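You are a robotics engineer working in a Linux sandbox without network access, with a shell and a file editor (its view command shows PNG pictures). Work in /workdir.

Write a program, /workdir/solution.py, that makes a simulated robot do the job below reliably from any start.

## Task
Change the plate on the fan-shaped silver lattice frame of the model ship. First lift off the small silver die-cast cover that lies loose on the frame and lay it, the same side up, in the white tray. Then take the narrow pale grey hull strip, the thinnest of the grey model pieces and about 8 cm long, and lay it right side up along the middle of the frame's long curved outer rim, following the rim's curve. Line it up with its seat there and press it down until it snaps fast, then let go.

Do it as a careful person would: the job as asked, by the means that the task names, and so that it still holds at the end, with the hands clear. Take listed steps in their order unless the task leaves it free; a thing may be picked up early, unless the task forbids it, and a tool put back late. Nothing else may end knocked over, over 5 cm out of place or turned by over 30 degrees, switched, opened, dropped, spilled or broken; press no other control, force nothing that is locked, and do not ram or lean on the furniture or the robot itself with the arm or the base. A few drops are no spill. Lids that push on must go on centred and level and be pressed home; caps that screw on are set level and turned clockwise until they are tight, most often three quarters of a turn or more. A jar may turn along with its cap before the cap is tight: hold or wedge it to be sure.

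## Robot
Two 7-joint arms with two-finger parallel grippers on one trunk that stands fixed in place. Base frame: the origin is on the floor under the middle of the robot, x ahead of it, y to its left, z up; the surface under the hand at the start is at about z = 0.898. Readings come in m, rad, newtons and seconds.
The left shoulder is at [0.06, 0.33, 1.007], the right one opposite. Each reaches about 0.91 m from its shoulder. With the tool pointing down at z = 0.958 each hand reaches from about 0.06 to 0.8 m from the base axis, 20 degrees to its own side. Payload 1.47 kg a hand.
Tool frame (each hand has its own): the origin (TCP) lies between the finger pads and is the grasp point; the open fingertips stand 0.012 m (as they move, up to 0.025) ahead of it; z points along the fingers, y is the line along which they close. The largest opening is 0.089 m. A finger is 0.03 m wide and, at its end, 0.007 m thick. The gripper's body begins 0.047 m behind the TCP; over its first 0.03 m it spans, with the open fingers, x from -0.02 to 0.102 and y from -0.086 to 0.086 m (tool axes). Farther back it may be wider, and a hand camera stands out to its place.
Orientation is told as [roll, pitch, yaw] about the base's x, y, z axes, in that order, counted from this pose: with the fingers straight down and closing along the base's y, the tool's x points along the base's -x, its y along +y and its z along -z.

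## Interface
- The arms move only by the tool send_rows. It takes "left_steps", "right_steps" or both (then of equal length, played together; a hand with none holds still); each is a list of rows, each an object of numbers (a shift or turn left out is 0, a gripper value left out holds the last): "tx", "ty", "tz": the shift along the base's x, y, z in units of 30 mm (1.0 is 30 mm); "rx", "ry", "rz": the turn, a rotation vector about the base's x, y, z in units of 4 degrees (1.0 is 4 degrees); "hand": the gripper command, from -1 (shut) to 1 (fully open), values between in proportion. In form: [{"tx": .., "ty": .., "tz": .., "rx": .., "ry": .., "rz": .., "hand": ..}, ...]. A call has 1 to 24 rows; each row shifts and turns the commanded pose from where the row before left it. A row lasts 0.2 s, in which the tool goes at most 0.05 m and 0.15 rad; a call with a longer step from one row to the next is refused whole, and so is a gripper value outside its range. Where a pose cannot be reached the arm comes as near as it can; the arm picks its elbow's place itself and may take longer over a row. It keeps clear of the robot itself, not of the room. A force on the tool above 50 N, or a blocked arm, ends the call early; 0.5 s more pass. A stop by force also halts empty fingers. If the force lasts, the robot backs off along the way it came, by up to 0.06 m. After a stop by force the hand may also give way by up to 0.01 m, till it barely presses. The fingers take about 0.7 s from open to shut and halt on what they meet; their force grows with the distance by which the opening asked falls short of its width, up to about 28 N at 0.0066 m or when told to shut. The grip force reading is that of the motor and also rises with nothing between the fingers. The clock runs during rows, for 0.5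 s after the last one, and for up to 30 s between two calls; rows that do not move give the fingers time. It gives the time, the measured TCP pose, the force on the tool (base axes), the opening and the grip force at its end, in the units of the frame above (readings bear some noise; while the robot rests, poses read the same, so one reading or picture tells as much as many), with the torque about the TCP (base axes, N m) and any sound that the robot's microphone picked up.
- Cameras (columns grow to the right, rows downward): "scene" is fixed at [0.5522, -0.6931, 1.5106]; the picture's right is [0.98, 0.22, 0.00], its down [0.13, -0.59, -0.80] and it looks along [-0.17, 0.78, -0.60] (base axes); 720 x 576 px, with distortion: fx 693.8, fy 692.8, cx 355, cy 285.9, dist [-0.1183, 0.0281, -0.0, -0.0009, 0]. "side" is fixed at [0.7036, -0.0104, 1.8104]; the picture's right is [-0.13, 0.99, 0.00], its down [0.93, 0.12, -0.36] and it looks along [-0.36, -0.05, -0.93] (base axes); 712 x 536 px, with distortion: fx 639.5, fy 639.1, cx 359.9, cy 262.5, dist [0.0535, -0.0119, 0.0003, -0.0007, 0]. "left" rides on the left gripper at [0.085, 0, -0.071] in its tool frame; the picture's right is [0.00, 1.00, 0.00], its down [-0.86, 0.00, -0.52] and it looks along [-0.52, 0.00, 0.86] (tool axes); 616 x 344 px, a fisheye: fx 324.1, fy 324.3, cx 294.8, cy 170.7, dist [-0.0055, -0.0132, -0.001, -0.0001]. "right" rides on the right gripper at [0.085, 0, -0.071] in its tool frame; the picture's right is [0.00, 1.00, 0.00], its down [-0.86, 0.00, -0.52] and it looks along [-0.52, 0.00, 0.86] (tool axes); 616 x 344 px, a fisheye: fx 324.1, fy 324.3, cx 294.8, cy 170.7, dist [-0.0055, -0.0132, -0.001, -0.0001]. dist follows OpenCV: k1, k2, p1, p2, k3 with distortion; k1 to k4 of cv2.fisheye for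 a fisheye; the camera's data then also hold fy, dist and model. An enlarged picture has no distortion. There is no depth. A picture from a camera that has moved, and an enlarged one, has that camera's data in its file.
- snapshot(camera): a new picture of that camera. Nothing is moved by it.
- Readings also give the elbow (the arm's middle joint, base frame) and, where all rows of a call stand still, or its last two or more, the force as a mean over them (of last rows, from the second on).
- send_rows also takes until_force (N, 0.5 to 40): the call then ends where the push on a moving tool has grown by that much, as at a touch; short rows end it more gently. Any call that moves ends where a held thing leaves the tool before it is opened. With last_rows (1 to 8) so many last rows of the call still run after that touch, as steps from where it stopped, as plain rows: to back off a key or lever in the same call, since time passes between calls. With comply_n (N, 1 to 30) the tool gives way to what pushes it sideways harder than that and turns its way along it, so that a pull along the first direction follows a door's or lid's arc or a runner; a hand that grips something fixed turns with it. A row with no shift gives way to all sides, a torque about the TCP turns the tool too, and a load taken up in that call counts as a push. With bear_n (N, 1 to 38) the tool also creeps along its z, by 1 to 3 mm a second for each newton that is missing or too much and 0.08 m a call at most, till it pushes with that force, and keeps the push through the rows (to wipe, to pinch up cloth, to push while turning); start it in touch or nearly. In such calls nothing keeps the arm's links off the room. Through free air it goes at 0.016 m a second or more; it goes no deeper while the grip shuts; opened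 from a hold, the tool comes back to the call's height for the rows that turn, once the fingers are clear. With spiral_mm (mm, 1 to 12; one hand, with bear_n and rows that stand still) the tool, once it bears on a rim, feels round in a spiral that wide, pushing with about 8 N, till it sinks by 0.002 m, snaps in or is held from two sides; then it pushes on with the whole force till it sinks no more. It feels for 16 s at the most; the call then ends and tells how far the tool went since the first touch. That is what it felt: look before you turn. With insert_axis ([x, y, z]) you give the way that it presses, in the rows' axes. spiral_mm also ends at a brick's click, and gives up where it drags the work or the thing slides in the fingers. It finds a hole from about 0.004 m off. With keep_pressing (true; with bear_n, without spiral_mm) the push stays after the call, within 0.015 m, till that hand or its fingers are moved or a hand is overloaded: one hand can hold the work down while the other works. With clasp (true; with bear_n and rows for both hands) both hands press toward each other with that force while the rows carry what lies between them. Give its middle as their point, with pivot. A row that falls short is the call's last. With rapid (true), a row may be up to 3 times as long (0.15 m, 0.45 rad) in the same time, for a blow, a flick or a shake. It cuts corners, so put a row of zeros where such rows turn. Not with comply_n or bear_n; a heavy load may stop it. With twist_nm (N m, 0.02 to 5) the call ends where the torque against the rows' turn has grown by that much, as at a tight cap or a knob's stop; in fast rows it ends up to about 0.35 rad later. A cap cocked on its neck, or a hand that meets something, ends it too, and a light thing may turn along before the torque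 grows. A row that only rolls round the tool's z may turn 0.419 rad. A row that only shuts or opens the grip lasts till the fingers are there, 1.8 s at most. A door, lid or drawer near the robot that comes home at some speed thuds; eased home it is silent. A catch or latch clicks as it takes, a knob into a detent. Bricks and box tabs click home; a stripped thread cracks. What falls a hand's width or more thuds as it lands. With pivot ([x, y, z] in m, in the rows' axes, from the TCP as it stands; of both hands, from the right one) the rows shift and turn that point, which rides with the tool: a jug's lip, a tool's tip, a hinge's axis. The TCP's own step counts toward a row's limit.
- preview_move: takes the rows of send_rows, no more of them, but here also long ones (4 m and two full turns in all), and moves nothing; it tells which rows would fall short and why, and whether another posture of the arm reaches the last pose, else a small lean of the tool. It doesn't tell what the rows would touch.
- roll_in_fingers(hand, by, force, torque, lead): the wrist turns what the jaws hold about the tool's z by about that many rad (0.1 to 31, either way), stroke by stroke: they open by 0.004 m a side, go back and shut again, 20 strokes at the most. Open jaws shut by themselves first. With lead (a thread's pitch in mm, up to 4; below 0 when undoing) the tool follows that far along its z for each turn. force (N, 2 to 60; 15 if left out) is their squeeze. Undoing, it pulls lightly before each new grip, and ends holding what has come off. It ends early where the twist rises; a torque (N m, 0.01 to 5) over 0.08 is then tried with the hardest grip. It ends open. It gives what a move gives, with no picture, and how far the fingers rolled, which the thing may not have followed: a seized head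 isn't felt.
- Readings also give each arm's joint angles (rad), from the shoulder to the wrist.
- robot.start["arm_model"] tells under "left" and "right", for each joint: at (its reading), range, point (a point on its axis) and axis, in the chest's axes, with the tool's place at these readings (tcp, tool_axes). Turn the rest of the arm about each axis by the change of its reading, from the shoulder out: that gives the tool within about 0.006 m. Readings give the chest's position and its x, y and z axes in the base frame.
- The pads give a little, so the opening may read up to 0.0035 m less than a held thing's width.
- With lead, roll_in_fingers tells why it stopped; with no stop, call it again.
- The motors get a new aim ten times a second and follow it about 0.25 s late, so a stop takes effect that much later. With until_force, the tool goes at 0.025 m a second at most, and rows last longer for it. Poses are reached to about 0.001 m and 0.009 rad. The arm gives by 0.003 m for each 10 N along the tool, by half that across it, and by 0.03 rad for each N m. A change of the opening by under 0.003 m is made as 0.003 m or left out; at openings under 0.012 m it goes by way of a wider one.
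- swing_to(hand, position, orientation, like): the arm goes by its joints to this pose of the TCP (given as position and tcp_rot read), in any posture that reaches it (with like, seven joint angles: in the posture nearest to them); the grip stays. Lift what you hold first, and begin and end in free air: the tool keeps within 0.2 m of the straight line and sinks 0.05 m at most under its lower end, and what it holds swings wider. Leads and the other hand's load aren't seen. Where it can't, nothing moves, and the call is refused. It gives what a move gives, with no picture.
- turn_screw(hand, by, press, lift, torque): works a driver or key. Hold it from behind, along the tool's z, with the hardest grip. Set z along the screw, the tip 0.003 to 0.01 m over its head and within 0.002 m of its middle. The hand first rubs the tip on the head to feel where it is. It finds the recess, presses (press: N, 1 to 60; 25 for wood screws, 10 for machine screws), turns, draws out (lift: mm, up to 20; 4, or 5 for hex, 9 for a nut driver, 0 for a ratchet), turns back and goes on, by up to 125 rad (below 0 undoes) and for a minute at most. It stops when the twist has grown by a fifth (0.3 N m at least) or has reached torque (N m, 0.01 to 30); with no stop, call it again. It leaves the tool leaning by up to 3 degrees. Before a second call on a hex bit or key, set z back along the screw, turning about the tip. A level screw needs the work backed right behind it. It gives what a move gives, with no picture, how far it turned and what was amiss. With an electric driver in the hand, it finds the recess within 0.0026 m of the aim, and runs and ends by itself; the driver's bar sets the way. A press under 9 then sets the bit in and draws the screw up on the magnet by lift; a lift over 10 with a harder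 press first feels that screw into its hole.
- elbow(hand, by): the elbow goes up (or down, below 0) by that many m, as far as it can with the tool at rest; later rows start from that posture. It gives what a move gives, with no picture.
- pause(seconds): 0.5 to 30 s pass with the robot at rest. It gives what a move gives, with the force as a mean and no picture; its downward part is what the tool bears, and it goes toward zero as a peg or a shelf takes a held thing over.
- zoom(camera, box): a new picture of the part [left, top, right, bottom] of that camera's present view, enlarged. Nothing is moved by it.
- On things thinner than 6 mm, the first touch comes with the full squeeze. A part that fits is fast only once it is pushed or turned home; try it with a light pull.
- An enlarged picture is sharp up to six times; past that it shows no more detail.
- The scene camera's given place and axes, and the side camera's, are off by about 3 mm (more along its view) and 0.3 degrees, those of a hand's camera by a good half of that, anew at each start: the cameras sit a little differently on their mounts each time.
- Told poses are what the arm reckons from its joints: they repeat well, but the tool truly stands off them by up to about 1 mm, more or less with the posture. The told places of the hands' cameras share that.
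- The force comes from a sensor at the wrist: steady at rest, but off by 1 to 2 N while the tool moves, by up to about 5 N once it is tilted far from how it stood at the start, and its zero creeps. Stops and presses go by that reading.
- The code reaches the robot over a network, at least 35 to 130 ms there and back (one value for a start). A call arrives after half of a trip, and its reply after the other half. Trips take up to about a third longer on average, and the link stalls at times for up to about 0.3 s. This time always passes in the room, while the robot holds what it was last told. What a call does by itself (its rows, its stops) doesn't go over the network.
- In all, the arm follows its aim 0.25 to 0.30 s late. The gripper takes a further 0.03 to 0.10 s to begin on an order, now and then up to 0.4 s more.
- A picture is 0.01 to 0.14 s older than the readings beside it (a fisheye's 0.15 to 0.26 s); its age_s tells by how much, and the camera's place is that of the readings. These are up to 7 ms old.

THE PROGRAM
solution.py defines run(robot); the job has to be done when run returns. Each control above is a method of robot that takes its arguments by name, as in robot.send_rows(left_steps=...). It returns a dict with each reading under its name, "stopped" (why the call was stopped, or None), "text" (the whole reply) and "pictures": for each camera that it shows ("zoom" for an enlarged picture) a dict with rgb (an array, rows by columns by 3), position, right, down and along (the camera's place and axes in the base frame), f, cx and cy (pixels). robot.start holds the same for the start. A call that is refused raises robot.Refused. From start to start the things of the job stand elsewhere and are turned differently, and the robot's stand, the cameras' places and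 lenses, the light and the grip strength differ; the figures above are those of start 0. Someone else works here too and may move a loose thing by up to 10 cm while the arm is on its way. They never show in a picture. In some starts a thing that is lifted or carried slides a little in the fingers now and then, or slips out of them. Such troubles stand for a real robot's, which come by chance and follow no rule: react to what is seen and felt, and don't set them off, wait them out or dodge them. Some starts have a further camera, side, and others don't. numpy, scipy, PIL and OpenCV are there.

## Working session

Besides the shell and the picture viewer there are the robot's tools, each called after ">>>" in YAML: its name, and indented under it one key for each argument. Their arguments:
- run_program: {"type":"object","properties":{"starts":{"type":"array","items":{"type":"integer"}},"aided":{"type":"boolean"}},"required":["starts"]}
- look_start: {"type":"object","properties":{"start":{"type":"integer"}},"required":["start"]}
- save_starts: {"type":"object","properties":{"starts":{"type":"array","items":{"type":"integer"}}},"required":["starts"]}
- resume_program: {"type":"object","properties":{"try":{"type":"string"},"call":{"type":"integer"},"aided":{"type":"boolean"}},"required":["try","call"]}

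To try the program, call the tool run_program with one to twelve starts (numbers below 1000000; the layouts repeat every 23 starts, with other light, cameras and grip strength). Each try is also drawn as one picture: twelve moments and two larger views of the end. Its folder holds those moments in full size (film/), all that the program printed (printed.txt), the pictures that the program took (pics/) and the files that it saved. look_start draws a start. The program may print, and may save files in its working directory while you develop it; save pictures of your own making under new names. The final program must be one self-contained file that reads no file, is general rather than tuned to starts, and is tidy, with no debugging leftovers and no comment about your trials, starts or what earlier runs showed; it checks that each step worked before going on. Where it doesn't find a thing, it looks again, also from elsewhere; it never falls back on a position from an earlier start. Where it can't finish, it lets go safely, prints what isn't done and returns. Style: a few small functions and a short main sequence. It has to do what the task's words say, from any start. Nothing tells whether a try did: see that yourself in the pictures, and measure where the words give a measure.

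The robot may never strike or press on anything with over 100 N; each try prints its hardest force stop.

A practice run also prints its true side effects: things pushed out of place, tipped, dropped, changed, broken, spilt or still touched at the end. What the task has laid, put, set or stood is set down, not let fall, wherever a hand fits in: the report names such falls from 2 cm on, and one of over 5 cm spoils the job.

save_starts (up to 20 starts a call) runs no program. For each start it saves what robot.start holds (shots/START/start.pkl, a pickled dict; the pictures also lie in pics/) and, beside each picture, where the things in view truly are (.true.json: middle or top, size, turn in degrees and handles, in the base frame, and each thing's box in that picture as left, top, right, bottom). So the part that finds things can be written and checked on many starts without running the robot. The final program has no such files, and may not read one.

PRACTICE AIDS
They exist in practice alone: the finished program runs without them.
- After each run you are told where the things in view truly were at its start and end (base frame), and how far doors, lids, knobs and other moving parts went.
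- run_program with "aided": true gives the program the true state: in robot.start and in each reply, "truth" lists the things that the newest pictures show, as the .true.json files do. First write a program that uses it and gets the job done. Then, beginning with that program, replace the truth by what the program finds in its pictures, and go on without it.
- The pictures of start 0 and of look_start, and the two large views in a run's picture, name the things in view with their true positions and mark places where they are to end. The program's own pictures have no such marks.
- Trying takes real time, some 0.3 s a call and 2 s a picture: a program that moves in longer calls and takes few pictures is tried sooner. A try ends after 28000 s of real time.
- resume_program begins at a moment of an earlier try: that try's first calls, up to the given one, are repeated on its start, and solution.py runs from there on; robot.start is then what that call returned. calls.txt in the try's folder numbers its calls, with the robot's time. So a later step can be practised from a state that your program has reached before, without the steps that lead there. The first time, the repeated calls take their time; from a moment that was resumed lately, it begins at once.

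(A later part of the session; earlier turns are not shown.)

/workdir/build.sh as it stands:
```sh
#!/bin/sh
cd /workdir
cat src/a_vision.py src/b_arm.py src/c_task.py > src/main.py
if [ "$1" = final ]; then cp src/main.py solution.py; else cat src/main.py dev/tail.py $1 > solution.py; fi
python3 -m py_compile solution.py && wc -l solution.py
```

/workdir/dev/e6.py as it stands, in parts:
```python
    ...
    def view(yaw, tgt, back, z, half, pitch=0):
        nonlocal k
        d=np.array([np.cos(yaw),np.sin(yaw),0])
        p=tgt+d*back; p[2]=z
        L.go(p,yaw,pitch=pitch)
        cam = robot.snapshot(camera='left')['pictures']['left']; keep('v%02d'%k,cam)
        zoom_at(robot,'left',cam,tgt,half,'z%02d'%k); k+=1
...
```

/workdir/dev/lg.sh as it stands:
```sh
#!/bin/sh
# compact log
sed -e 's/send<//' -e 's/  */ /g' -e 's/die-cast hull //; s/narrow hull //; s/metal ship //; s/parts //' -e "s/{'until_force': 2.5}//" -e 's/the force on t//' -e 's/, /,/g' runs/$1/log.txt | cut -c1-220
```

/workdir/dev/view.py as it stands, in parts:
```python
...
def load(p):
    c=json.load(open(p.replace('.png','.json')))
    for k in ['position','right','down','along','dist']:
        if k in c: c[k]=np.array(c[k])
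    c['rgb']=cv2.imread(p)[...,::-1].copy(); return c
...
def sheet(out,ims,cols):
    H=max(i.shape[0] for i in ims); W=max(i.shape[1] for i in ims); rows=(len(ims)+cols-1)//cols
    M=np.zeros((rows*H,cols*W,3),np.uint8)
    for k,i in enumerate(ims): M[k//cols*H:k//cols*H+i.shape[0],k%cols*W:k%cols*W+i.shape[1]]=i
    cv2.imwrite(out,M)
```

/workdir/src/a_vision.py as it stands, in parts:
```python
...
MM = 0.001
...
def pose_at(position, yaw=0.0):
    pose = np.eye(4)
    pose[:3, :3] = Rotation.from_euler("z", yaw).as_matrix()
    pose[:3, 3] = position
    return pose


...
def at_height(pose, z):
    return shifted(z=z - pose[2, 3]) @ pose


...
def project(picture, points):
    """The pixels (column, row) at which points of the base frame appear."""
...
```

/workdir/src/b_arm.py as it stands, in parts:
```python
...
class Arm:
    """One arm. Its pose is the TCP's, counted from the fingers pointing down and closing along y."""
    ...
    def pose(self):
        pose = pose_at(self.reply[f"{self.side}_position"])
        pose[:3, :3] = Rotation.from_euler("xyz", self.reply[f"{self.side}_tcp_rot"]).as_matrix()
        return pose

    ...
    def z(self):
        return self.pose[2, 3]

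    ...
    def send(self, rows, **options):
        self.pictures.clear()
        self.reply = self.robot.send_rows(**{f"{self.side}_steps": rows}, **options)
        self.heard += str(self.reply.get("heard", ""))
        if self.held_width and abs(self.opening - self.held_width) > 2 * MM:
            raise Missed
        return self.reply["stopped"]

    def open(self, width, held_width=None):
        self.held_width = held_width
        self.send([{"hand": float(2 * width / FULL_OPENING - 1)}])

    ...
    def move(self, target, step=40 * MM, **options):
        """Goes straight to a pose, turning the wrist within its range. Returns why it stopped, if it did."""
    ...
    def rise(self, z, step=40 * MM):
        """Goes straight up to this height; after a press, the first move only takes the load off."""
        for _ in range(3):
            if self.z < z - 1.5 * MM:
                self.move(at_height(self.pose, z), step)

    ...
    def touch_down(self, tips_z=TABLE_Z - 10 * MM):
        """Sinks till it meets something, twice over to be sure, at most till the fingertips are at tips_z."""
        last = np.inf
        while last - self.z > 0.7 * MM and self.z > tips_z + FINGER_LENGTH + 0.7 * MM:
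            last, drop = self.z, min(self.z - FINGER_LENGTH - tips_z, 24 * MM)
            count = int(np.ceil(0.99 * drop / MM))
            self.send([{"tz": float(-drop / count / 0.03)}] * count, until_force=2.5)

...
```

```bash
cd /workdir && for s in 0 2 5 10; do echo "=== $s"; dev/lg.sh 027_start$s | awk '/fit seat/{f=1} f' | cut -c1-200; done
```

```text
=== 0
 fit seat (508.2 -94.5 902.7 | 0.00 0.00 -0.11) -> (507.4 -92.6 902.3 | -0.00 -0.00 0.25) 1.00
 fit strip (476.4 -97.8 913.7 | -0.01 0.11 0.00) -> (477.0 -96.8 913.7 | -0.01 0.11 -0.89) 0.64
 47 74.8 R move n=4 p=[505.4,-93.5,937.8] rot=[0.1,-0.1,90.7] F=[0.0,0.2,-0.1] op=9.5 g=19 
 TRUE strip ([0.506,-0.101,0.914],-90.0,0)
 48 76.2 R load n=4 p=[505.2,-93.4,937.6] rot=[0.1,-0.1,90.7] F=[0.1,0.1,-0.1] op=9.5 g=18 
 TRUE strip ([0.505,-0.101,0.914],-90.0,0)
 49 78.2 R touch_down n=10  p=[505.5,-93.7,933.3] rot=[0.1,-0.1,90.7] F=[-0.4,-0.2,0.8] op=9.5 g=18 STOP  
 TRUE strip ([0.506,-0.101,0.91],-90.0,0)
 50 79.6 R touch_down n=6  p=[505.5,-93.7,933.3] rot=[0.1,-0.1,90.7] F=[-0.5,-0.3,0.8] op=9.5 g=18 STOP  
 51 80.8 R press_home n=3 {'bear_n': 7,'comply_n': 1} p=[505.6,-93.6,933.2] rot=[-0.3,0.0,90.9] F=[-0.5,-0.9,6.7] op=9.5 g=18 
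 52 82.1 R press_home n=3 {'bear_n': 9,'comply_n': 1} p=[505.6,-93.6,933.2] rot=[-0.3,0.1,90.9] F=[-1.6,-1.5,8.8] op=9.5 g=18 
 53 83.4 R press_home n=3 {'bear_n': 11,'comply_n': 1} p=[505.5,-93.6,933.2] rot=[-0.5,0.0,90.9] F=[-0.9,-0.1,11.0] op=9.5 g=18 
 54 84.6 R press_home n=3 {'bear_n': 13,'comply_n': 1} p=[505.5,-93.7,933.2] rot=[-0.5,0.0,90.9] F=[-1.4,-0.5,12.7] op=9.5 g=18 
 55 85.9 R press_home n=3 {'bear_n': 15,'comply_n': 1} p=[505.5,-93.7,933.2] rot=[-0.7,-0.1,90.9] F=[-0.7,-0.6,15.5] op=9.5 g=18 
 TRUE strip ([0.506,-0.101,0.91],-90.0,1)
 56 87.3 R press_home n=3 {'bear_n': 17,'comply_n': 1} p=[505.5,-93.7,933.1] rot=[-0.7,-0.1,90.9] F=[-1.4,-1.1,17.1] op=9.5 g=18 
 TRUE strip ([0.506,-0.101,0.91],-90.0,0)
 57 88.6 R press_home n=3 {'bear_n': 19,'comply_n': 1} p=[505.4,-93.7,933.1] rot=[-0.9,-0.2,90.9] F=[-0.5,-0.8,18.1] op=9.5 g=19 
 58 89.9 R move n=3 p=[505.2,-93.7,932.9] rot=[-0.8,0.0,90.9] F=[3.1,1.2,10.5] op=9.5 g=18 
 TRUE strip ([0.506,-0.101,0.91],-90.0,1)
 59 91.1 R move n=3 p=[503.8,-94.6,931.6] rot=[-0.2,0.1,90.9] F=[2.0,1.4,2.8] op=9.5 g=18 {'heard': 'snap'}
 TRUE frame ([0.418,-0.1,0.903],-90.0,0)
 TRUE strip ([0.504,-0.102,0.909],-90.0,1)
 60 92.4 R move n=3 p=[501.5,-95.7,934.4] rot=[0.0,0.2,90.8] F=[-0.2,0.0,-2.1] op=9.5 g=18 
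 TRUE frame ([0.416,-0.101,0.905],-90.0,1)
 TRUE strip ([0.502,-0.103,0.911],-90.0,1)
 61 93.8 R load n=4 p=[501.7,-95.5,934.8] rot=[0.0,0.2,90.8] F=[-0.8,0.0,-2.1] op=9.5 g=18 
 TRUE strip ([0.502,-0.103,0.912],-90.0,1)
 62 95.8 R touch_down n=22  p=[502.0,-95.4,931.6] rot=[0.0,0.3,90.8] F=[-0.1,-0.1,0.0] op=9.5 g=19 STOP  
 TRUE frame ([0.417,-0.101,0.903],-90.0,0)
 TRUE strip ([0.503,-0.103,0.909],-90.0,1)
 63 97.1 R touch_down n=19  p=[501.9,-95.4,931.6] rot=[0.0,0.3,90.8] F=[0.2,-0.1,0.1] op=9.5 g=19 STOP  
 64 98.1 R open n=1 p=[502.0,-95.4,931.8] rot=[0.0,0.2,90.8] F=[0.1,0.0,0.2] op=18.7 g=0 
 TRUE frame ([0.416,-0.101,0.903],-90.0,0)
 TRUE strip ([0.502,-0.103,0.909],-90.0,0)
 65 99.6 R move n=4 p=[501.8,-95.5,946.7] rot=[-0.1,0.2,90.9] F=[-0.1,0.0,0.1] op=18.7 g=0 
 66 100.5 R move n=1 p=[501.6,-95.7,983.1] rot=[-0.1,0.2,90.9] F=[0.1,0.1,0.0] op=18.7 g=0 
 67 snapshot {'camera': 'right'}
 fit frame (510.7 -96.4 901.2 | -0.01 0.24 -0.11) -> (506.8 -97.0 901.4 | -0.01 0.34 -0.31) 0.76
 68 zoom {'camera': 'right','box': [156,96,416,226]}
 fit strip (504.3 -95.1 904.4 | -0.01 0.34 -0.31) -> (504.1 -94.6 904.4 | -0.01 0.34 -0.11) 0.99
 69 101.9 R move n=2 p=[502.3,-95.7,1047.7] rot=[-0.1,0.2,90.9] F=[-0.1,0.0,-0.3] op=18.7 g=0 
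 70 107.5 R move n=24 p=[379.5,-345.1,1132.1] rot=[0.0,-0.2,-78.9] F=[0.0,-0.3,0.2] op=18.7 g=0 
 71 110.2 R move n=10 p=[328.6,-448.4,1167.2] rot=[-0.2,-0.3,0.4] F=[0.3,0.4,0.3] op=18.7 g=0 
=== 2
 fit seat (477.6 -186.5 908.1 | 0.00 0.00 -0.03) -> (478.0 -188.1 907.5 | 0.00 -0.00 0.33) 1.00
 fit strip (446.5 -186.0 918.5 | -0.34 0.28 -0.12) -> (447.6 -186.3 918.5 | -0.34 0.28 -0.54) 0.64
 55 87.5 R move n=4 p=[476.1,-187.9,938.7] rot=[0.0,0.2,-89.0] F=[-0.1,0.3,0.1] op=9.7 g=19 
 TRUE strip ([0.477,-0.194,0.915],-90.0,0)
 56 88.8 R load n=4 p=[475.8,-187.9,938.6] rot=[0.0,0.2,-89.0] F=[-0.2,0.2,0.1] op=9.7 g=19 
 TRUE strip ([0.476,-0.194,0.915],-90.0,0)
 57 90.8 R touch_down n=11  p=[475.8,-187.7,933.9] rot=[0.0,0.2,-89.0] F=[-0.4,0.0,0.6] op=9.7 g=19 STOP  
 TRUE strip ([0.476,-0.194,0.91],-90.0,0)
 58 92.1 R touch_down n=6  p=[475.8,-187.6,933.9] rot=[0.0,0.2,-89.0] F=[-0.4,0.3,0.7] op=9.7 g=19 STOP  
 59 93.2 R press_home n=3 {'bear_n': 7,'comply_n': 1} p=[475.9,-187.6,933.7] rot=[0.2,0.2,-89.0] F=[-1.5,-0.4,8.1] op=9.7 g=19 
 TRUE strip ([0.476,-0.193,0.91],-90.0,0)
 60 94.4 R press_home n=3 {'bear_n': 9,'comply_n': 1} p=[475.8,-187.6,933.7] rot=[0.3,0.2,-89.0] F=[0.1,0.2,9.1] op=9.7 g=19 
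 61 95.6 R press_home n=3 {'bear_n': 11,'comply_n': 1} p=[475.8,-187.6,933.7] rot=[0.3,0.2,-89.0] F=[-0.9,-0.1,11.4] op=9.7 g=19 
 62 96.8 R press_home n=3 {'bear_n': 13,'comply_n': 1} p=[475.8,-187.6,933.7] rot=[0.3,0.2,-89.0] F=[-1.9,-0.6,13.8] op=9.7 g=19 
 63 98.0 R press_home n=3 {'bear_n': 15,'comply_n': 1} p=[475.8,-187.6,933.7] rot=[0.5,0.2,-89.0] F=[-0.6,-0.1,14.9] op=9.7 g=19 
 64 99.2 R press_home n=3 {'bear_n': 17,'comply_n': 1} p=[475.8,-187.6,933.6] rot=[0.5,0.3,-89.0] F=[-1.5,-0.4,17.0] op=9.7 g=19 
 65 100.4 R press_home n=3 {'bear_n': 19,'comply_n': 1} p=[475.7,-187.6,933.4] rot=[0.6,0.4,-89.0] F=[-0.5,-0.2,18.2] op=9.7 g=20 
 66 101.6 R move n=3 p=[474.8,-187.9,932.3] rot=[0.5,0.3,-88.9] F=[2.6,1.2,6.3] op=9.7 g=19 {'heard': 'snap'}
 TRUE frame ([0.389,-0.192,0.903],-90.0,0)
 TRUE strip ([0.475,-0.194,0.909],-90.0,1)
 67 102.8 R move n=3 p=[471.6,-189.2,933.0] rot=[0.1,0.2,-89.0] F=[-0.5,0.4,-2.0] op=9.7 g=19 
 TRUE frame ([0.386,-0.193,0.904],-90.0,0)
 TRUE strip ([0.472,-0.195,0.909],-90.0,1)
 68 104.0 R move n=3 p=[471.9,-189.4,938.1] rot=[0.2,0.3,-89.0] F=[0.4,0.6,-2.1] op=9.7 g=19 
 TRUE frame ([0.387,-0.193,0.906],-90.0,2)
 TRUE strip ([0.472,-0.195,0.915],-90.0,2)
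 69 105.4 R load n=4 p=[471.9,-189.4,938.3] rot=[0.2,0.3,-89.0] F=[0.1,0.8,-2.0] op=9.7 g=19 
 TRUE frame ([0.387,-0.193,0.907],-90.0,2)
 70 108.0 R touch_down n=24  p=[472.4,-189.3,932.1] rot=[0.1,0.2,-89.0] F=[0.3,0.7,0.1] op=9.7 g=19 STOP  
 TRUE frame ([0.387,-0.193,0.903],-90.0,0)
 TRUE strip ([0.473,-0.195,0.909],-90.0,1)
 71 109.1 R touch_down n=19  p=[472.4,-189.3,932.1] rot=[0.1,0.2,-89.0] F=[0.5,0.7,-0.1] op=9.7 g=20 STOP  
 72 110.1 R open n=1 p=[472.5,-189.3,932.2] rot=[0.1,0.2,-89.0] F=[0.1,0.6,0.1] op=18.7 g=0 
 TRUE strip ([0.473,-0.195,0.909],-90.0,0)
 73 111.5 R move n=4 p=[472.3,-189.6,947.7] rot=[0.2,0.3,-89.0] F=[0.0,0.3,0.0] op=18.7 g=0 
 74 112.3 R move n=1 p=[471.8,-188.8,982.8] rot=[0.1,0.3,-88.9] F=[0.3,0.6,-0.2] op=18.7 g=0 
 75 snapshot {'camera': 'right'}
 fit frame (480.1 -188.4 906.6 | -0.03 0.16 -0.03) -> (476.7 -189.8 906.4 | -0.04 0.37 -0.33) 0.76
 76 zoom {'camera': 'right','box': [165,103,425,233]}
 fit strip (474.2 -187.9 909.5 | -0.04 0.37 -0.33) -> (475.3 -189.7 909.5 | -0.04 0.37 -0.13) 0.98
 77 113.5 R move n=2 p=[471.8,-189.3,1047.9] rot=[0.2,0.3,-88.9] F=[-0.2,1.3,-0.1] op=18.7 g=0 
 78 116.5 R move n=12 p=[330.5,-449.7,1167.8] rot=[-0.1,-0.1,-0.1] F=[-0.2,0.8,0.3] op=18.7 g=0 
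=== 5
 fit seat (555.4 -49.9 911.8 | 0.00 0.00 -0.04) -> (554.8 -48.5 910.8 | -0.00 -0.00 0.30) 1.00
 fit strip (523.4 -51.1 922.7 | 0.11 0.22 -0.39) -> (527.0 -48.6 922.7 | 0.11 0.22 -1.96) 0.64
 58 93.7 L move n=3 p=[550.4,-50.5,937.8] rot=[-0.4,0.0,91.6] F=[0.7,0.0,0.2] op=9.6 g=18 
 TRUE strip ([0.551,-0.051,0.914],-90.0,1)
 59 95.2 L load n=4 p=[550.2,-50.4,937.9] rot=[-0.5,0.0,91.6] F=[0.4,0.2,0.3] op=9.6 g=19 
 60 97.2 L touch_down n=10  p=[550.4,-50.7,933.9] rot=[-0.4,0.0,91.6] F=[0.5,0.2,1.4] op=9.6 g=19 STOP  
 TRUE strip ([0.551,-0.051,0.91],-90.0,1)
 61 98.4 L touch_down n=6  p=[550.5,-50.8,933.9] rot=[-0.4,0.0,91.6] F=[0.5,0.0,1.6] op=9.6 g=19 STOP  
 TRUE strip ([0.551,-0.051,0.91],-90.0,0)
 62 99.7 L press_home n=3 {'bear_n': 7,'comply_n': 1} p=[550.7,-50.9,933.7] rot=[-0.5,0.1,91.6] F=[-1.4,1.6,6.4] op=9.6 g=18 
 TRUE strip ([0.551,-0.051,0.91],-90.0,1)
 63 100.9 L press_home n=3 {'bear_n': 9,'comply_n': 1} p=[550.6,-50.9,933.7] rot=[-0.7,0.1,91.6] F=[-0.8,0.6,8.5] op=9.6 g=18 
 64 102.2 L press_home n=3 {'bear_n': 11,'comply_n': 1} p=[550.6,-50.8,933.7] rot=[-0.7,0.2,91.6] F=[-1.8,1.4,11.3] op=9.6 g=18 
 65 103.5 L press_home n=3 {'bear_n': 13,'comply_n': 1} p=[550.5,-50.8,933.6] rot=[-1.0,0.3,91.6] F=[0.1,0.7,12.7] op=9.6 g=19 
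 66 104.7 L press_home n=3 {'bear_n': 15,'comply_n': 1} p=[550.5,-50.8,933.6] rot=[-1.0,0.3,91.6] F=[-0.1,1.0,14.2] op=9.6 g=19 
 TRUE strip ([0.551,-0.051,0.91],-90.0,0)
 67 106.0 L press_home n=3 {'bear_n': 17,'comply_n': 1} p=[550.5,-50.8,933.6] rot=[-1.0,0.4,91.6] F=[-1.5,2.0,17.0] op=9.6 g=18 
 TRUE strip ([0.552,-0.051,0.91],-90.0,0)
 68 107.2 L press_home n=3 {'bear_n': 19,'comply_n': 1} p=[550.4,-50.7,933.5] rot=[-1.2,0.6,91.6] F=[-0.7,0.6,18.1] op=9.6 g=19 
 69 108.5 L move n=3 p=[550.3,-50.7,933.4] rot=[-1.1,0.5,91.6] F=[2.3,-0.4,12.5] op=9.6 g=18 
 TRUE strip ([0.551,-0.051,0.91],-90.0,0)
 70 109.7 L move n=3 p=[549.8,-50.7,932.1] rot=[-0.8,0.2,91.6] F=[2.1,-1.1,6.2] op=9.6 g=19 {'heard': 'snap'}
 TRUE strip ([0.551,-0.051,0.909],-90.0,0)
 71 111.0 L move n=3 p=[548.6,-49.5,932.2] rot=[-0.4,-0.1,91.7] F=[0.8,0.3,0.6] op=9.6 g=19 
 TRUE frame ([0.463,-0.049,0.903],-89.0,0)
 TRUE strip ([0.549,-0.049,0.909],-89.0,0)
 72 112.4 L load n=4 p=[548.6,-49.5,932.2] rot=[-0.4,-0.2,91.6] F=[0.5,0.7,0.2] op=9.6 g=18 
 73 113.9 L touch_down n=20  p=[548.6,-49.5,932.2] rot=[-0.4,-0.2,91.6] F=[1.0,0.2,0.5] op=9.6 g=18 STOP  
 TRUE strip ([0.549,-0.05,0.909],-89.0,0)
 74 114.9 L open n=1 p=[548.6,-49.5,932.3] rot=[-0.4,-0.2,91.6] F=[0.7,0.1,0.2] op=18.8 g=0 
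 75 116.4 L move n=4 p=[548.1,-49.0,948.0] rot=[-0.5,-0.1,91.6] F=[0.7,0.2,0.2] op=18.8 g=0 
 76 117.2 L move n=1 p=[547.4,-49.5,981.9] rot=[-0.4,-0.2,91.6] F=[0.8,0.2,-0.3] op=18.8 g=0 
 77 snapshot {'camera': 'left'}
 fit frame (557.9 -51.8 910.3 | -0.10 0.04 -0.04) -> (556.9 -50.0 910.7 | -0.22 0.03 0.67) 0.75
 78 zoom {'camera': 'left','box': [150,106,410,236]}
 fit strip (554.3 -48.1 913.7 | -0.22 0.03 0.67) -> (553.5 -48.0 913.7 | -0.22 0.03 0.83) 0.98
 79 118.8 L move n=2 p=[548.4,-49.8,1048.6] rot=[-0.5,-0.2,91.6] F=[0.7,0.2,0.4] op=18.8 g=0 
 80 122.2 L move n=14 p=[329.5,450.2,1167.2] rot=[0.1,-0.1,-0.2] F=[0.9,-0.2,0.4] op=18.8 g=0 
=== 10
 fit seat (515.3 -49.2 905.5 | 0.00 0.00 -0.12) -> (515.0 -47.4 904.7 | -0.00 0.00 0.28) 1.00
 fit strip (487.0 -54.0 915.2 | -0.27 0.51 0.09) -> (487.6 -51.4 915.3 | -0.27 0.51 -1.13) 0.63
 56 94.0 L move n=3 p=[512.6,-48.9,938.2] rot=[-0.1,-0.2,91.4] F=[-0.4,0.0,0.3] op=9.7 g=18 
 TRUE strip ([0.513,-0.05,0.914],-89.0,0)
 57 95.5 L load n=4 p=[512.2,-48.9,938.2] rot=[-0.2,-0.2,91.4] F=[-0.2,-0.1,0.0] op=9.7 g=18 
 58 97.9 L touch_down n=11  p=[512.5,-49.1,933.7] rot=[-0.2,-0.1,91.4] F=[-0.1,0.0,0.9] op=9.7 g=18 STOP  
 TRUE frame ([0.427,-0.049,0.903],-90.0,0)
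 TRUE strip ([0.513,-0.05,0.91],-90.0,0)
 59 99.2 L touch_down n=6  p=[512.6,-49.2,933.7] rot=[-0.2,-0.1,91.4] F=[-0.4,0.2,0.7] op=9.7 g=18 STOP  
 60 100.5 L press_home n=3 {'bear_n': 7,'comply_n': 1} p=[512.7,-49.3,933.5] rot=[-0.3,0.0,91.4] F=[-1.4,0.5,6.7] op=9.7 g=18 
 TRUE strip ([0.513,-0.051,0.91],-90.0,0)
 61 101.8 L press_home n=3 {'bear_n': 9,'comply_n': 1} p=[512.7,-49.3,933.5] rot=[-0.5,0.0,91.4] F=[-1.4,1.9,9.3] op=9.7 g=18 
 62 103.1 L press_home n=3 {'bear_n': 11,'comply_n': 1} p=[512.6,-49.3,933.5] rot=[-0.6,0.1,91.4] F=[-0.6,0.7,9.7] op=9.7 g=19 
 63 104.4 L press_home n=3 {'bear_n': 13,'comply_n': 1} p=[512.6,-49.3,933.5] rot=[-0.6,0.1,91.4] F=[-1.9,1.8,12.5] op=9.7 g=18 
 64 105.7 L press_home n=3 {'bear_n': 15,'comply_n': 1} p=[512.5,-49.2,933.4] rot=[-0.8,0.3,91.4] F=[-1.3,0.8,14.7] op=9.7 g=18 
 65 107.0 L press_home n=3 {'bear_n': 17,'comply_n': 1} p=[512.5,-49.2,933.4] rot=[-0.8,0.4,91.4] F=[-2.5,1.8,17.6] op=9.7 g=18 
 66 108.3 L press_home n=3 {'bear_n': 19,'comply_n': 1} p=[512.4,-49.1,933.3] rot=[-1.0,0.6,91.4] F=[-1.5,0.3,18.3] op=9.7 g=19 
 67 109.6 L move n=3 p=[512.0,-48.7,932.1] rot=[-0.7,0.6,91.4] F=[0.0,-0.5,11.8] op=9.7 g=19 {'heard': 'snap'}
 TRUE strip ([0.513,-0.05,0.908],-90.0,0)
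 68 110.9 L move n=3 p=[511.7,-48.4,932.1] rot=[-0.5,0.4,91.4] F=[2.9,-3.0,3.8] op=9.7 g=18 
 69 112.2 L move n=3 p=[509.1,-45.7,932.8] rot=[0.0,0.0,91.5] F=[-0.2,0.0,-2.2] op=9.7 g=19 
 TRUE frame ([0.424,-0.047,0.904],-89.0,0)
 TRUE strip ([0.51,-0.047,0.909],-89.0,1)
 70 113.7 L load n=4 p=[509.5,-46.1,933.5] rot=[0.0,0.1,91.5] F=[-0.7,-0.2,-2.2] op=9.7 g=19 
 TRUE strip ([0.51,-0.048,0.91],-90.0,0)
 71 115.5 L touch_down n=21  p=[509.7,-46.4,932.0] rot=[0.0,0.0,91.4] F=[-0.5,0.2,0.3] op=9.7 g=18 STOP  
 TRUE frame ([0.424,-0.047,0.903],-89.0,0)
 TRUE strip ([0.51,-0.048,0.909],-90.0,1)
 72 116.8 L touch_down n=19  p=[509.7,-46.4,932.0] rot=[-0.1,0.0,91.4] F=[-0.4,-0.1,0.3] op=9.7 g=18 STOP  
 73 117.9 L open n=1 p=[509.7,-46.3,932.0] rot=[-0.1,0.0,91.4] F=[-0.1,-0.1,0.2] op=18.9 g=0 
 TRUE strip ([0.51,-0.048,0.909],-89.0,0)
 74 119.4 L move n=4 p=[509.7,-46.3,947.1] rot=[-0.1,0.0,91.4] F=[-0.5,-0.1,0.0] op=18.9 g=0 
 75 120.3 L move n=1 p=[509.0,-46.4,982.8] rot=[0.0,0.0,91.4] F=[-0.4,0.0,-0.3] op=18.9 g=0 
 76 snapshot {'camera': 'left'}
 fit frame (517.8 -51.1 904.0 | -0.23 0.06 -0.12) -> (515.7 -47.4 904.2 | -0.21 0.13 0.80) 0.72
 77 zoom {'camera': 'left','box': [158,100,418,230]}
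 fit strip (513.2 -45.5 907.2 | -0.21 0.13 0.80) -> (512.4 -44.9 907.2 | -0.21 0.13 0.68) 0.94
 78 121.8 L move n=2 p=[509.3,-46.2,1047.9] rot=[0.0,0.0,91.5] F=[-0.5,0.3,-0.4] op=18.9 g=0 
 79 125.3 L move n=14 p=[329.8,449.7,1168.7] rot=[-0.1,-0.3,-0.2] F=[0.1,-0.1,-0.2] op=18.9 g=0 
```

```bash
cd /workdir && ls runs/027_start0 runs/027_start0/pics; cat dev/view.py; cat dev/x_ramp.py; cat dev/sights.py; cat runs/027_start0/calls.txt | sed -n 40,52p
```

```text
runs/027_start0:
calls.txt
film
film.png
log.txt
pics
printed.txt
solution.py

runs/027_start0/pics:
000_left.json
000_left.png
000_right.json
000_right.png
000_scene.json
000_scene.png
000_side.json
000_side.png
005_right.json
005_right.png
009_right.json
009_right.png
021_right.json
021_right.png
032_scene.json
032_scene.png
033_right.json
033_right.png
034_left.json
034_left.png
035_side.json
035_side.png
038_right.json
038_right.png
039_scene.json
039_scene.png
040_left.json
040_left.png
041_side.json
041_side.png
045_zoom.json
045_zoom.png
055_right.json
055_right.png
056_zoom.json
056_zoom.png
082_right.json
082_right.png
083_zoom.json
083_zoom.png
import json,sys,glob,os
exec(open('/workdir/src/main.py').read())
def load(p):
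    c=json.load(open(p.replace('.png','.json')))
    for k in ['position','right','down','along','dist']:
        if k in c: c[k]=np.array(c[k])
    c['rgb']=cv2.imread(p)[...,::-1].copy(); return c
def fmt(p):
    return 'None' if p is None else '(%.2f %.2f %.2f | %.2f %.2f %.2f)' % (*(p[:3,3]*1000), *Rotation.from_matrix(p[:3,:3]).as_euler('xyz',degrees=True))
def draw(pic,*pairs,scale=1):
    im=cv2.resize(pic['rgb'][...,::-1].copy(),None,fx=scale,fy=scale,interpolation=cv2.INTER_CUBIC)
    for shape,pose in pairs:
        if pose is None: continue
        P=shape.points@pose[:3,:3].T+pose[:3,3]; N=shape.normals@pose[:3,:3].T
        pixel=np.linalg.norm(pose[:3,3]-pic['position'])/pic['f']; fin=max(1e-3,2.5*pixel)
        off,clear,seen=edge_offsets(pic,P,N,fin,0.7*pixel)
        for (u,v),o,c in zip(project(pic,P),off,clear):
            if abs(u)<5000 and abs(v)<5000: cv2.circle(im,(int(((u+.5)*scale-.5)*16),int(((v+.5)*scale-.5)*16)),16,(0,255,0) if c and abs(o)<0.3*fin else (0,0,255),-1,cv2.LINE_AA,4)
    return im
def sheet(out,ims,cols):
    H=max(i.shape[0] for i in ims); W=max(i.shape[1] for i in ims); rows=(len(ims)+cols-1)//cols
    M=np.zeros((rows*H,cols*W,3),np.uint8)
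    for k,i in enumerate(ims): M[k//cols*H:k//cols*H+i.shape[0],k%cols*W:k%cols*W+i.shape[1]]=i
    cv2.imwrite(out,M)

def _run(robot):
    arm=Arm.__new__(Arm); arm.robot=robot; arm.side='right'; arm.pictures={}; arm.reply=robot.start; arm.heard=''; arm.held_width=None; arm.mid_yaw=-2.4
    arm.send([{}]*3,bear_n=7)
    for f in (7,7,8,9,10,11,12,13,14,15,16,17,18,20,22):
        try: arm.send([{}]*3,bear_n=f,comply_n=1)
        except robot.Refused as e: print('REFUSED',e); return
        print('mean',arm.reply['right_mean force'])
        if arm.snapped: break
exec(open('/workdir/dev/seatstats.py').read().split("if __name__")[0])
import pickle
def old_sights():
    out=[]
    for run in ('015_start4','016_start1','019_start1','019_start6','019_start7','019_start8','019_start9'):
        ev=parse(run); zs=sorted(glob.glob(f'runs/{run}/pics/*_zoom.png')); k=-1; op=0
        for i,e in enumerate(ev):
            if e['k']=='move': op=e['op']; hand=e['pose']; side=e['side']
            if e['k']=='zoom':
                k+=1
                if 9<op<11 and i+2<len(ev) and ev[i+1].get('name')=='frame' and ev[i+2].get('name')=='strip':
                    out.append(dict(run=run,zoom=load(zs[k]),seen=ev[i+1]['guess'],fr=ev[i+1]['pose'],sight=hand,held=np.linalg.inv(hand)@ev[i+2]['pose'],side=side))
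    return out
def trials(*runs):
    return [dict(d,run=r) for r in runs for d in pickle.load(open(f'runs/{r}/trials.pkl','rb'))]
def ortho(pic,pose,half,cell):
    ax=np.arange(-half,half+cell/2,cell)
    P=np.stack(np.broadcast_arrays(ax[None,:],-ax[:,None],0.0),-1)@pose[:3,:3].T+pose[:3,3]
    uv=project(pic,P).astype(np.float32)
    return cv2.remap(pic['rgb'],uv[...,0],uv[...,1],cv2.INTER_CUBIC)[...,::-1]
40 65.5 s send_rows
41 66.3 s send_rows
42 67.6 s send_rows
43 69.3 s send_rows
44 72.9 s send_rows
45 73.1 s snapshot
46 73.2 s zoom
47 74.8 s send_rows
48 76.2 s send_rows
49 78.2 s send_rows
50 79.6 s send_rows
51 80.8 s send_rows
52 82.1 s send_rows
```

```bash
cd /workdir && cat > /tmp/o.py <<'E'
exec(open('/workdir/dev/view.py').read())
def ortho(pic,pose,half,cell):
    ax=np.arange(-half,half+cell/2,cell)
    P=np.stack(np.broadcast_arrays(ax[None,:],-ax[:,None],0.0),-1)@pose[:3,:3].T+pose[:3,3]
    uv=project(pic,P).astype(np.float32)
    return cv2.remap(pic['rgb'],uv[...,0],uv[...,1],cv2.INTER_CUBIC)[...,::-1].copy()
a=load('runs/027_start0/pics/056_zoom.png'); b=load('runs/027_start0/pics/083_zoom.png')
A=ortho(a,pose_at((.5074,-.0926,.9023),np.radians(.25)),0.045,0.00012)
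B=ortho(b,pose_at((.5041,-.0946,.9044),np.radians(-.11)),0.045,0.00012)
for I in (A,B):
    for k in range(-40,41,5):
        u=int(375+k/0.12); cv2.line(I,(u,0),(u,12 if k%10 else 22),(0,255,255),1); cv2.line(I,(0,u),(12 if k%10 else 22,u),(0,255,255),1)
sheet('/tmp/o.png',[A,B],2)
print(a['rgb'].shape)
cv2.imwrite('/tmp/z.png',a['rgb'][...,::-1])
E
python3 /tmp/o.py
```

```text
(616, 616, 3)
```

View /tmp/o.png

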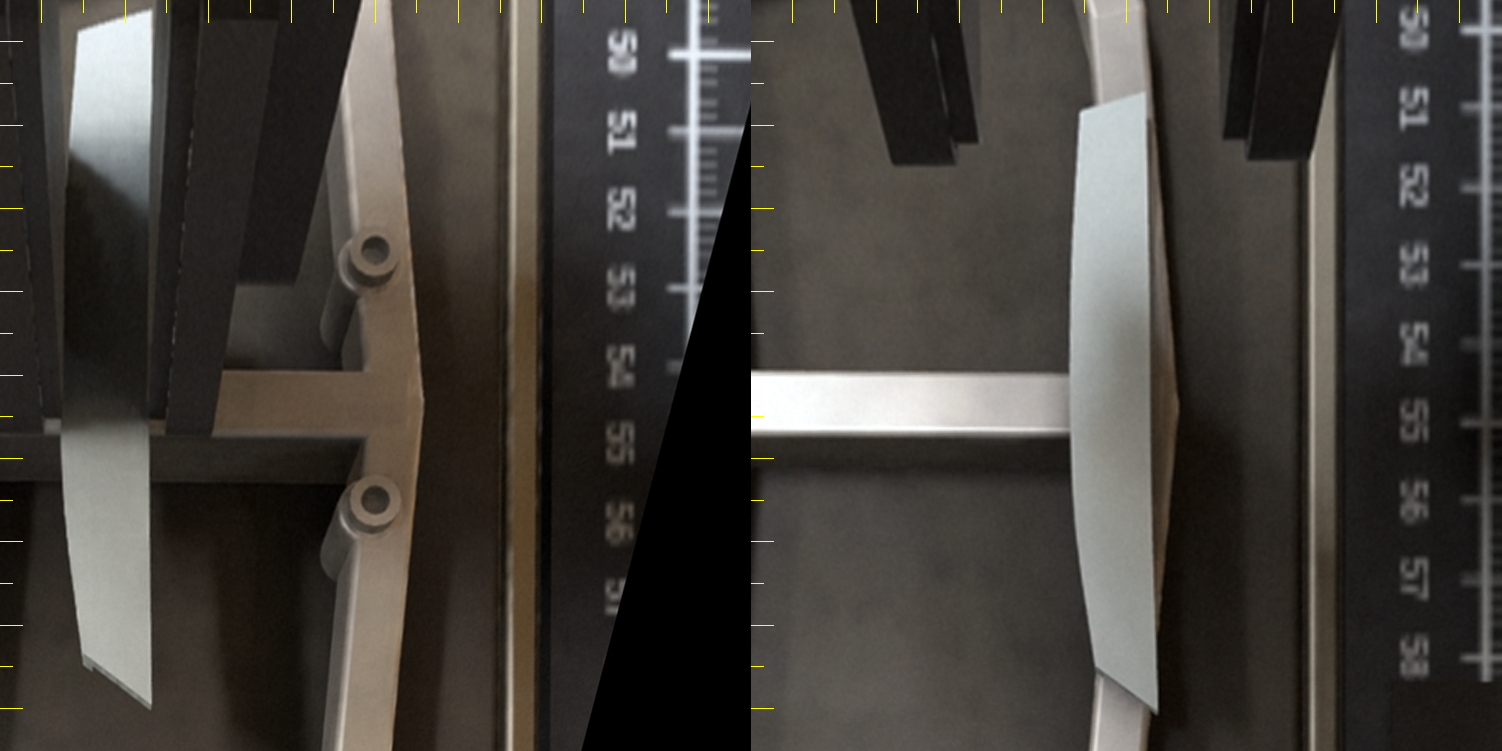

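View /tmp/z.png

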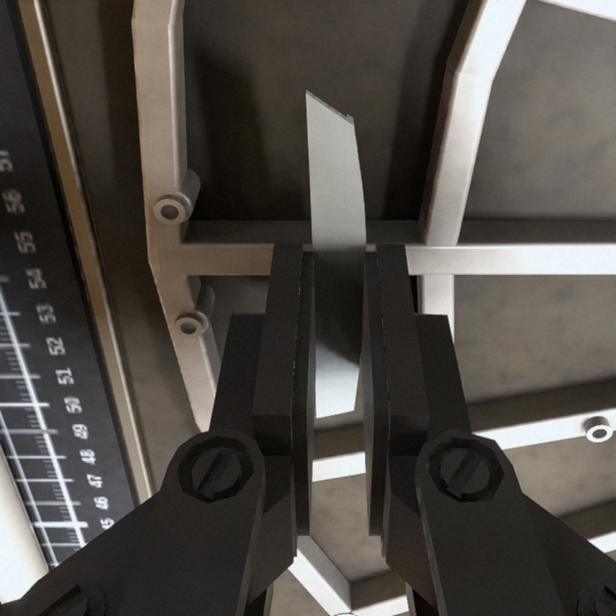

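```bash
cd /workdir && cat > dev/x_torque.py <<'E'

def _arm(robot, side):
    arm=Arm.__new__(Arm); arm.robot=robot; arm.side=side; arm.pictures={}; arm.reply=robot.start; arm.heard=''; arm.held_width=None; arm.mid_yaw=2.4*(1 if side=='left' else -1)
    return arm
def _run(robot):
    arm=_arm(robot,'right')
    def show(tag):
        r=arm.reply; print('   ##',tag,{k:v for k,v in r.items() if k.startswith('right') and ('force' in k or 'torque' in k)})
    arm.send([{}]*3); show('touch')
    print(arm.reply['text'])
    for f in (4,7,10,13):
        arm.send([{}]*3,bear_n=f,comply_n=1); show(f)
        if arm.snapped: break
    for k in range(4):
        arm.send([{}]*4); show('rest')
E
./build.sh dev/x_torque.py
```

```text
700 solution.py
```

>>> resume_program:
  try: "027_start0"
  call: 50
  aided: true

```text
start 0: the program ran to its end; ended at 92 s after 9 calls; force stops 0; side effects: spine strip is still touched; picture: runs/028_start0/film.png
truly, at the start (base frame, m): die-cast hull cover middle [0.451, -0.101, 0.912], turned -90.0 degrees; parts tray top [0.62, -0.05, 0.903], turned -90.0 degrees; metal ship frame middle [0.42, -0.1, 0.903], turned -90.0 degrees; narrow hull strip middle [0.349, 0.148, 0.899], turned -90.0 degrees; port frame screw middle [0.339, -0.056, 0.913], turned to -0.0 degrees (shut 0.0, open 3240.0); starboard frame screw middle [0.339, -0.144, 0.913], turned to -0.0 degrees (shut 0.0, open 3240.0); tweezers middle [0.596, 0.08, 0.905], turned -21.0 degrees; tweezers leg middle [0.591, 0.088, 0.905], turned to -0.0 degrees (shut 0.0, open 5.0); phone middle [0.595, 0.243, 0.906], turned -96.0 degrees; remote number 9 key middle [0.651, 0.16, 0.917], slid to -0.0 (shut 0.0, open 0.001); remote number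 8 key middle [0.654, 0.17, 0.917], slid to -0.0 (shut 0.0, open 0.001); strip of black tape middle [0.549, -0.211, 0.9], turned -90.0 degrees; remote number 6 key middle [0.661, 0.157, 0.917], slid to -0.0 (shut 0.0, open 0.001); remote number 7 key middle [0.657, 0.181, 0.917], slid to -0.0 (shut 0.0, open 0.001); measuring cup middle [0.664, 0.11, 0.916], turned -90.0 degrees; remote number 5 key middle [0.664, 0.167, 0.917], slid to -0.0 (shut 0.0, open 0.001)
truly, at the end (base frame, m): die-cast hull cover middle [0.621, -0.048, 0.909], turned 90.0 degrees; parts tray top [0.62, -0.05, 0.903], turned -90.0 degrees; metal ship frame middle [0.42, -0.1, 0.903], turned -90.0 degrees; narrow hull strip middle [0.506, -0.101, 0.91], turned -90.0 degrees; parts tray middle [0.62, -0.05, 0.91], turned -90.0 degrees; strip of black tape middle [0.549, -0.211, 0.9], turned -90.0 degrees; port frame screw middle [0.339, -0.056, 0.913], turned to 0.0 degrees (shut 0.0, open 3240.0); nipper handle middle [0.611, -0.227, 0.904], turned to -0.0 degrees (shut 0.0, open 16.0); starboard frame screw middle [0.339, -0.144, 0.913], turned to 0.0 degrees (shut 0.0, open 3240.0); starboard screw shank middle [0.339, -0.144, 0.911], slid to 0.0 (shut 0.0, open 0.004); tweezers middle [0.596, 0.08, 0.905], turned -21.0 degrees; tweezers leg middle [0.591, 0.088, 0.905], turned to -0.0 degrees (shut 0.0, open 5.0); sprue nippers middle [0.657, -0.23, 0.904], turned -106.0 degrees; large deck panel middle [0.715, -0.184, 0.905], turned -18.0 degrees; measuring cup middle [0.664, 0.11, 0.916], turned -90.0 degrees; computer mouse middle [0.611, -0.337, 0.918], turned -78.0 degrees
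truly, parts that move: port frame screw turns from 0 (shut) to 3240 (open) degrees: -0 at the start, -0 to -0 on the way, 0 at the end; starboard frame screw turns from 0 (shut) to 3240 (open) degrees: -0 at the start, -0 to -0 on the way, 0 at the end; tweezers leg turns from 0 (shut) to 5 (open) degrees: -0 at the start, -0 to -0 on the way, -0 at the end; remote number 9 key slides from 0 (shut) to 1 (open) mm: -0 at the start, -0 to -0 on the way, -0 at the end; remote number 8 key slides from 0 (shut) to 1 (open) mm: -0 at the start, -0 to -0 on the way, -0 at the end; remote number 6 key slides from 0 (shut) to 1 (open) mm: -0 at the start, -0 to -0 on the way, -0 at the end; remote number 7 key slides from 0 (shut) to 1 (open) mm: -0 at the start, -0 to -0 on the way, -0 at the end; remote number 5 key slides from 0 (shut) to 1 (open) mm: -0 at the start, -0 to -0 on the way, -0 at the end
slips 0
```

```bash
cd /workdir && cat runs/028_start0/log.txt | cut -c1-420
```

```text
      TRUE die-cast hull cover ([0.621, -0.048, 0.909], 90.0, 0)
      TRUE parts tray ([0.62, -0.05], -90.0)
      TRUE metal ship frame ([0.42, -0.1, 0.903], -90.0, 0)
      TRUE narrow hull strip ([0.506, -0.101, 0.91], -90.0, 0)
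  1  80.8 R send<_run n=3  p=[505.3, -93.6, 933.1] rot=[0.1, -0.1, 90.7] F=[-0.3, -0.3, 0.5] op=9.5 g=18  
   ## touch {'right_contact_force': [-0.3, -0.3, 0.5], 'right_mean force': [-0.27, -0.23, 0.49], 'right_ft_torque': [0.01, -0.02, 0.0], 'right_grip_force': 18.2}
clock: 80.8
left_position: [0.3296, 0.4496, 1.1679]
left_tcp_rot: [0.0, 0.0, 0.002]
left_contact_force: [0.3, -0.1, 0.0]
left_mean force: [0.3, -0.04, 0.03]
left_ft_torque: [0.02, 0.04, 0.0]
left_opening: 0.0887
left_grip_force: 0.0
left_joint angles: [0.958, -0.908, -0.649, 1.908, -0.543, 1.972, -2.85]
left_elbow: [-0.0322, 0.516, 1.2201]
right_position: [0.5053, -0.0936, 0.9331]
right_tcp_rot: [0.002, -0.002, 1.583]
right_contact_force: [-0.3, -0.3, 0.5]
right_mean force: [-0.27, -0.23, 0.49]
right_ft_torque: [0.01, -0.02, 0.0]
right_opening: 0.0095
right_grip_force: 18.2
right_joint angles: [1.087, 0.18, -0.635, 1.962, 0.126, 1.038, 1.953]
right_elbow: [0.131, -0.2609, 1.2879]
right joints allow a turn about the tool's z of: [1.745, -5.061]
chest position: [-0.0001, -0.0, 1.007]
chest axes: [[1.0, 0.0, 0.0], [0.0, 1.0, 0.0], [0.0, 0.0, 1.0]]
  2  82.1 R send<_run n=3 {'bear_n': 4, 'comply_n': 1} p=[505.2, -93.5, 933.0] rot=[-0.2, 0.1, 90.9] F=[-1.4, -0.7, 4.2] op=9.5 g=18  
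   ## 4 {'right_contact_force': [-1.4, -0.7, 4.2], 'right_mean force': [-0.62, -0.54, 3.28], 'right_ft_torque': [-0.06, 0.07, 0.04], 'right_grip_force': 18.3}
  3  83.4 R send<_run n=3 {'bear_n': 7, 'comply_n': 1} p=[505.1, -93.5, 933.0] rot=[-0.3, 0.1, 90.9] F=[-0.7, -1.0, 6.8] op=9.5 g=18  
   ## 7 {'right_contact_force': [-0.7, -1.0, 6.8], 'right_mean force': [-1.2, -1.1, 6.43], 'right_ft_torque': [-0.09, 0.04, 0.01], 'right_grip_force': 17.9}
  4  84.6 R send<_run n=3 {'bear_n': 10, 'comply_n': 1} p=[505.1, -93.5, 933.0] rot=[-0.4, 0.1, 90.9] F=[-2.1, -1.8, 10.4] op=9.5 g=18  
   ## 10 {'right_contact_force': [-2.1, -1.8, 10.4], 'right_mean force': [-1.64, -1.53, 9.22], 'right_ft_torque': [-0.13, 0.08, 0.01], 'right_grip_force': 18.2}
  5  85.9 R send<_run n=3 {'bear_n': 13, 'comply_n': 1} p=[505.1, -93.5, 933.0] rot=[-0.6, 0.0, 90.9] F=[-1.3, -0.4, 13.0] op=9.5 g=18  
   ## 13 {'right_contact_force': [-1.3, -0.4, 13.0], 'right_mean force': [-1.87, -0.57, 12.04], 'right_ft_torque': [-0.17, 0.08, -0.01], 'right_grip_force': 18.4}
  6  87.5 R send<_run n=4  p=[505.1, -93.5, 932.9] rot=[-0.6, 0.0, 90.9] F=[-1.4, -0.5, 12.9] op=9.5 g=18  
   ## rest {'right_contact_force': [-1.4, -0.5, 12.9], 'right_mean force': [-1.36, -0.43, 12.95], 'right_ft_torque': [-0.15, 0.05, 0.0], 'right_grip_force': 18.1}
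  7  89.0 R send<_run n=4  p=[505.1, -93.5, 932.9] rot=[-0.6, 0.0, 90.9] F=[-1.4, -0.5, 13.0] op=9.5 g=18  
   ## rest {'right_contact_force': [-1.4, -0.5, 13.0], 'right_mean force': [-1.35, -0.43, 12.95], 'right_ft_torque': [-0.14, 0.06, 0.0], 'right_grip_force': 18.5}
  8  90.5 R send<_run n=4  p=[505.1, -93.5, 932.9] rot=[-0.6, 0.0, 90.9] F=[-1.3, -0.4, 13.0] op=9.5 g=18  
   ## rest {'right_contact_force': [-1.3, -0.4, 13.0], 'right_mean force': [-1.32, -0.41, 12.94], 'right_ft_torque': [-0.17, 0.06, 0.0], 'right_grip_force': 18.4}
  9  92.1 R send<_run n=4  p=[505.1, -93.5, 932.9] rot=[-0.6, 0.0, 90.9] F=[-1.3, -0.5, 13.0] op=9.5 g=18  
   ## rest {'right_contact_force': [-1.3, -0.5, 13.0], 'right_mean force': [-1.3, -0.41, 12.93], 'right_ft_torque': [-0.16, 0.07, 0.0], 'right_grip_force': 18.1}
```

```bash
cd /workdir && cat > dev/x_tip.py <<'E'

def _arm(robot, side):
    arm=Arm.__new__(Arm); arm.robot=robot; arm.side=side; arm.pictures={}; arm.reply=robot.start; arm.heard=''; arm.held_width=None; arm.mid_yaw=2.4*(1 if side=='left' else -1)
    return arm
def _run(robot):
    side='left' if robot.start['left_opening']<0.02 else 'right'
    arm=_arm(robot,side)
    def show(tag):
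        r=arm.reply; print('   ##',tag,r.get(side+'_mean force'),r[side+'_ft_torque'])
    arm.send([{}]*3); show('touch')
    at=arm.pose
    arm.open(arm.opening+9*MM)
    arm.rise(arm.z+12*MM,4*MM)
    arm.open(0)
    arm.move(at_height(at,arm.z))
    arm.touch_down(); show('tips')
    for f in range(4,31,2):
        arm.send([{}]*3,bear_n=f,comply_n=1); show(f)
        if arm.snapped: break
    arm.rise(arm.z+20*MM)
E
./build.sh dev/x_tip.py; for s in 2 5 10; do grep -n "touch_down" runs/027_start$s/log.txt | sed -n 5,12p | cut -c1-90; done
```

```text
705 solution.py
46: 21  41.5 R send<touch_down n=19 {'until_force': 2.5} p=[664.5, -44.9, 931.9] rot=[-0.1
92: 47  76.5 R send<touch_down n=21 {'until_force': 2.5} p=[400.7, 154.4, 923.3] rot=[0.0,
93: 48  77.8 R send<touch_down n=11 {'until_force': 2.5} p=[400.7, 154.4, 923.3] rot=[0.0,
111: 57  90.8 R send<touch_down n=11 {'until_force': 2.5} p=[475.8, -187.7, 933.9] rot=[0.
113: 58  92.1 R send<touch_down n=6 {'until_force': 2.5} p=[475.8, -187.6, 933.9] rot=[0.0
133: 70 108.0 R send<touch_down n=24 {'until_force': 2.5} p=[472.4, -189.3, 932.1] rot=[0.
136: 71 109.1 R send<touch_down n=19 {'until_force': 2.5} p=[472.4, -189.3, 932.1] rot=[0.
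45: 21  42.6 R send<touch_down n=21 {'until_force': 2.5} p=[669.0, 1.0, 933.0] rot=[-4.4, 
92: 48  82.7 L send<touch_down n=22 {'until_force': 2.5} p=[401.8, 198.7, 922.8] rot=[0.3,
93: 49  83.8 L send<touch_down n=10 {'until_force': 2.5} p=[401.9, 198.6, 922.8] rot=[0.3,
113: 60  97.2 L send<touch_down n=10 {'until_force': 2.5} p=[550.4, -50.7, 933.9] rot=[-0.
115: 61  98.4 L send<touch_down n=6 {'until_force': 2.5} p=[550.5, -50.8, 933.9] rot=[-0.4
135: 73 113.9 L send<touch_down n=20 {'until_force': 2.5} p=[548.6, -49.5, 932.2] rot=[-0.
46: 21  42.7 R send<touch_down n=20 {'until_force': 2.5} p=[665.5, 1.2, 932.8] rot=[3.3, 1
93: 48  83.6 L send<touch_down n=22 {'until_force': 2.5} p=[399.9, 200.2, 923.0] rot=[-0.4
94: 49  84.9 L send<touch_down n=10 {'until_force': 2.5} p=[400.0, 200.2, 923.0] rot=[-0.4
110: 58  97.9 L send<touch_down n=11 {'until_force': 2.5} p=[512.5, -49.1, 933.7] rot=[-0.
113: 59  99.2 L send<touch_down n=6 {'until_force': 2.5} p=[512.6, -49.2, 933.7] rot=[-0.2
130: 71 115.5 L send<touch_down n=21 {'until_force': 2.5} p=[509.7, -46.4, 932.0] rot=[0.0
133: 72 116.8 L send<touch_down n=19 {'until_force': 2.5} p=[509.7, -46.4, 932.0] rot=[-0.
```

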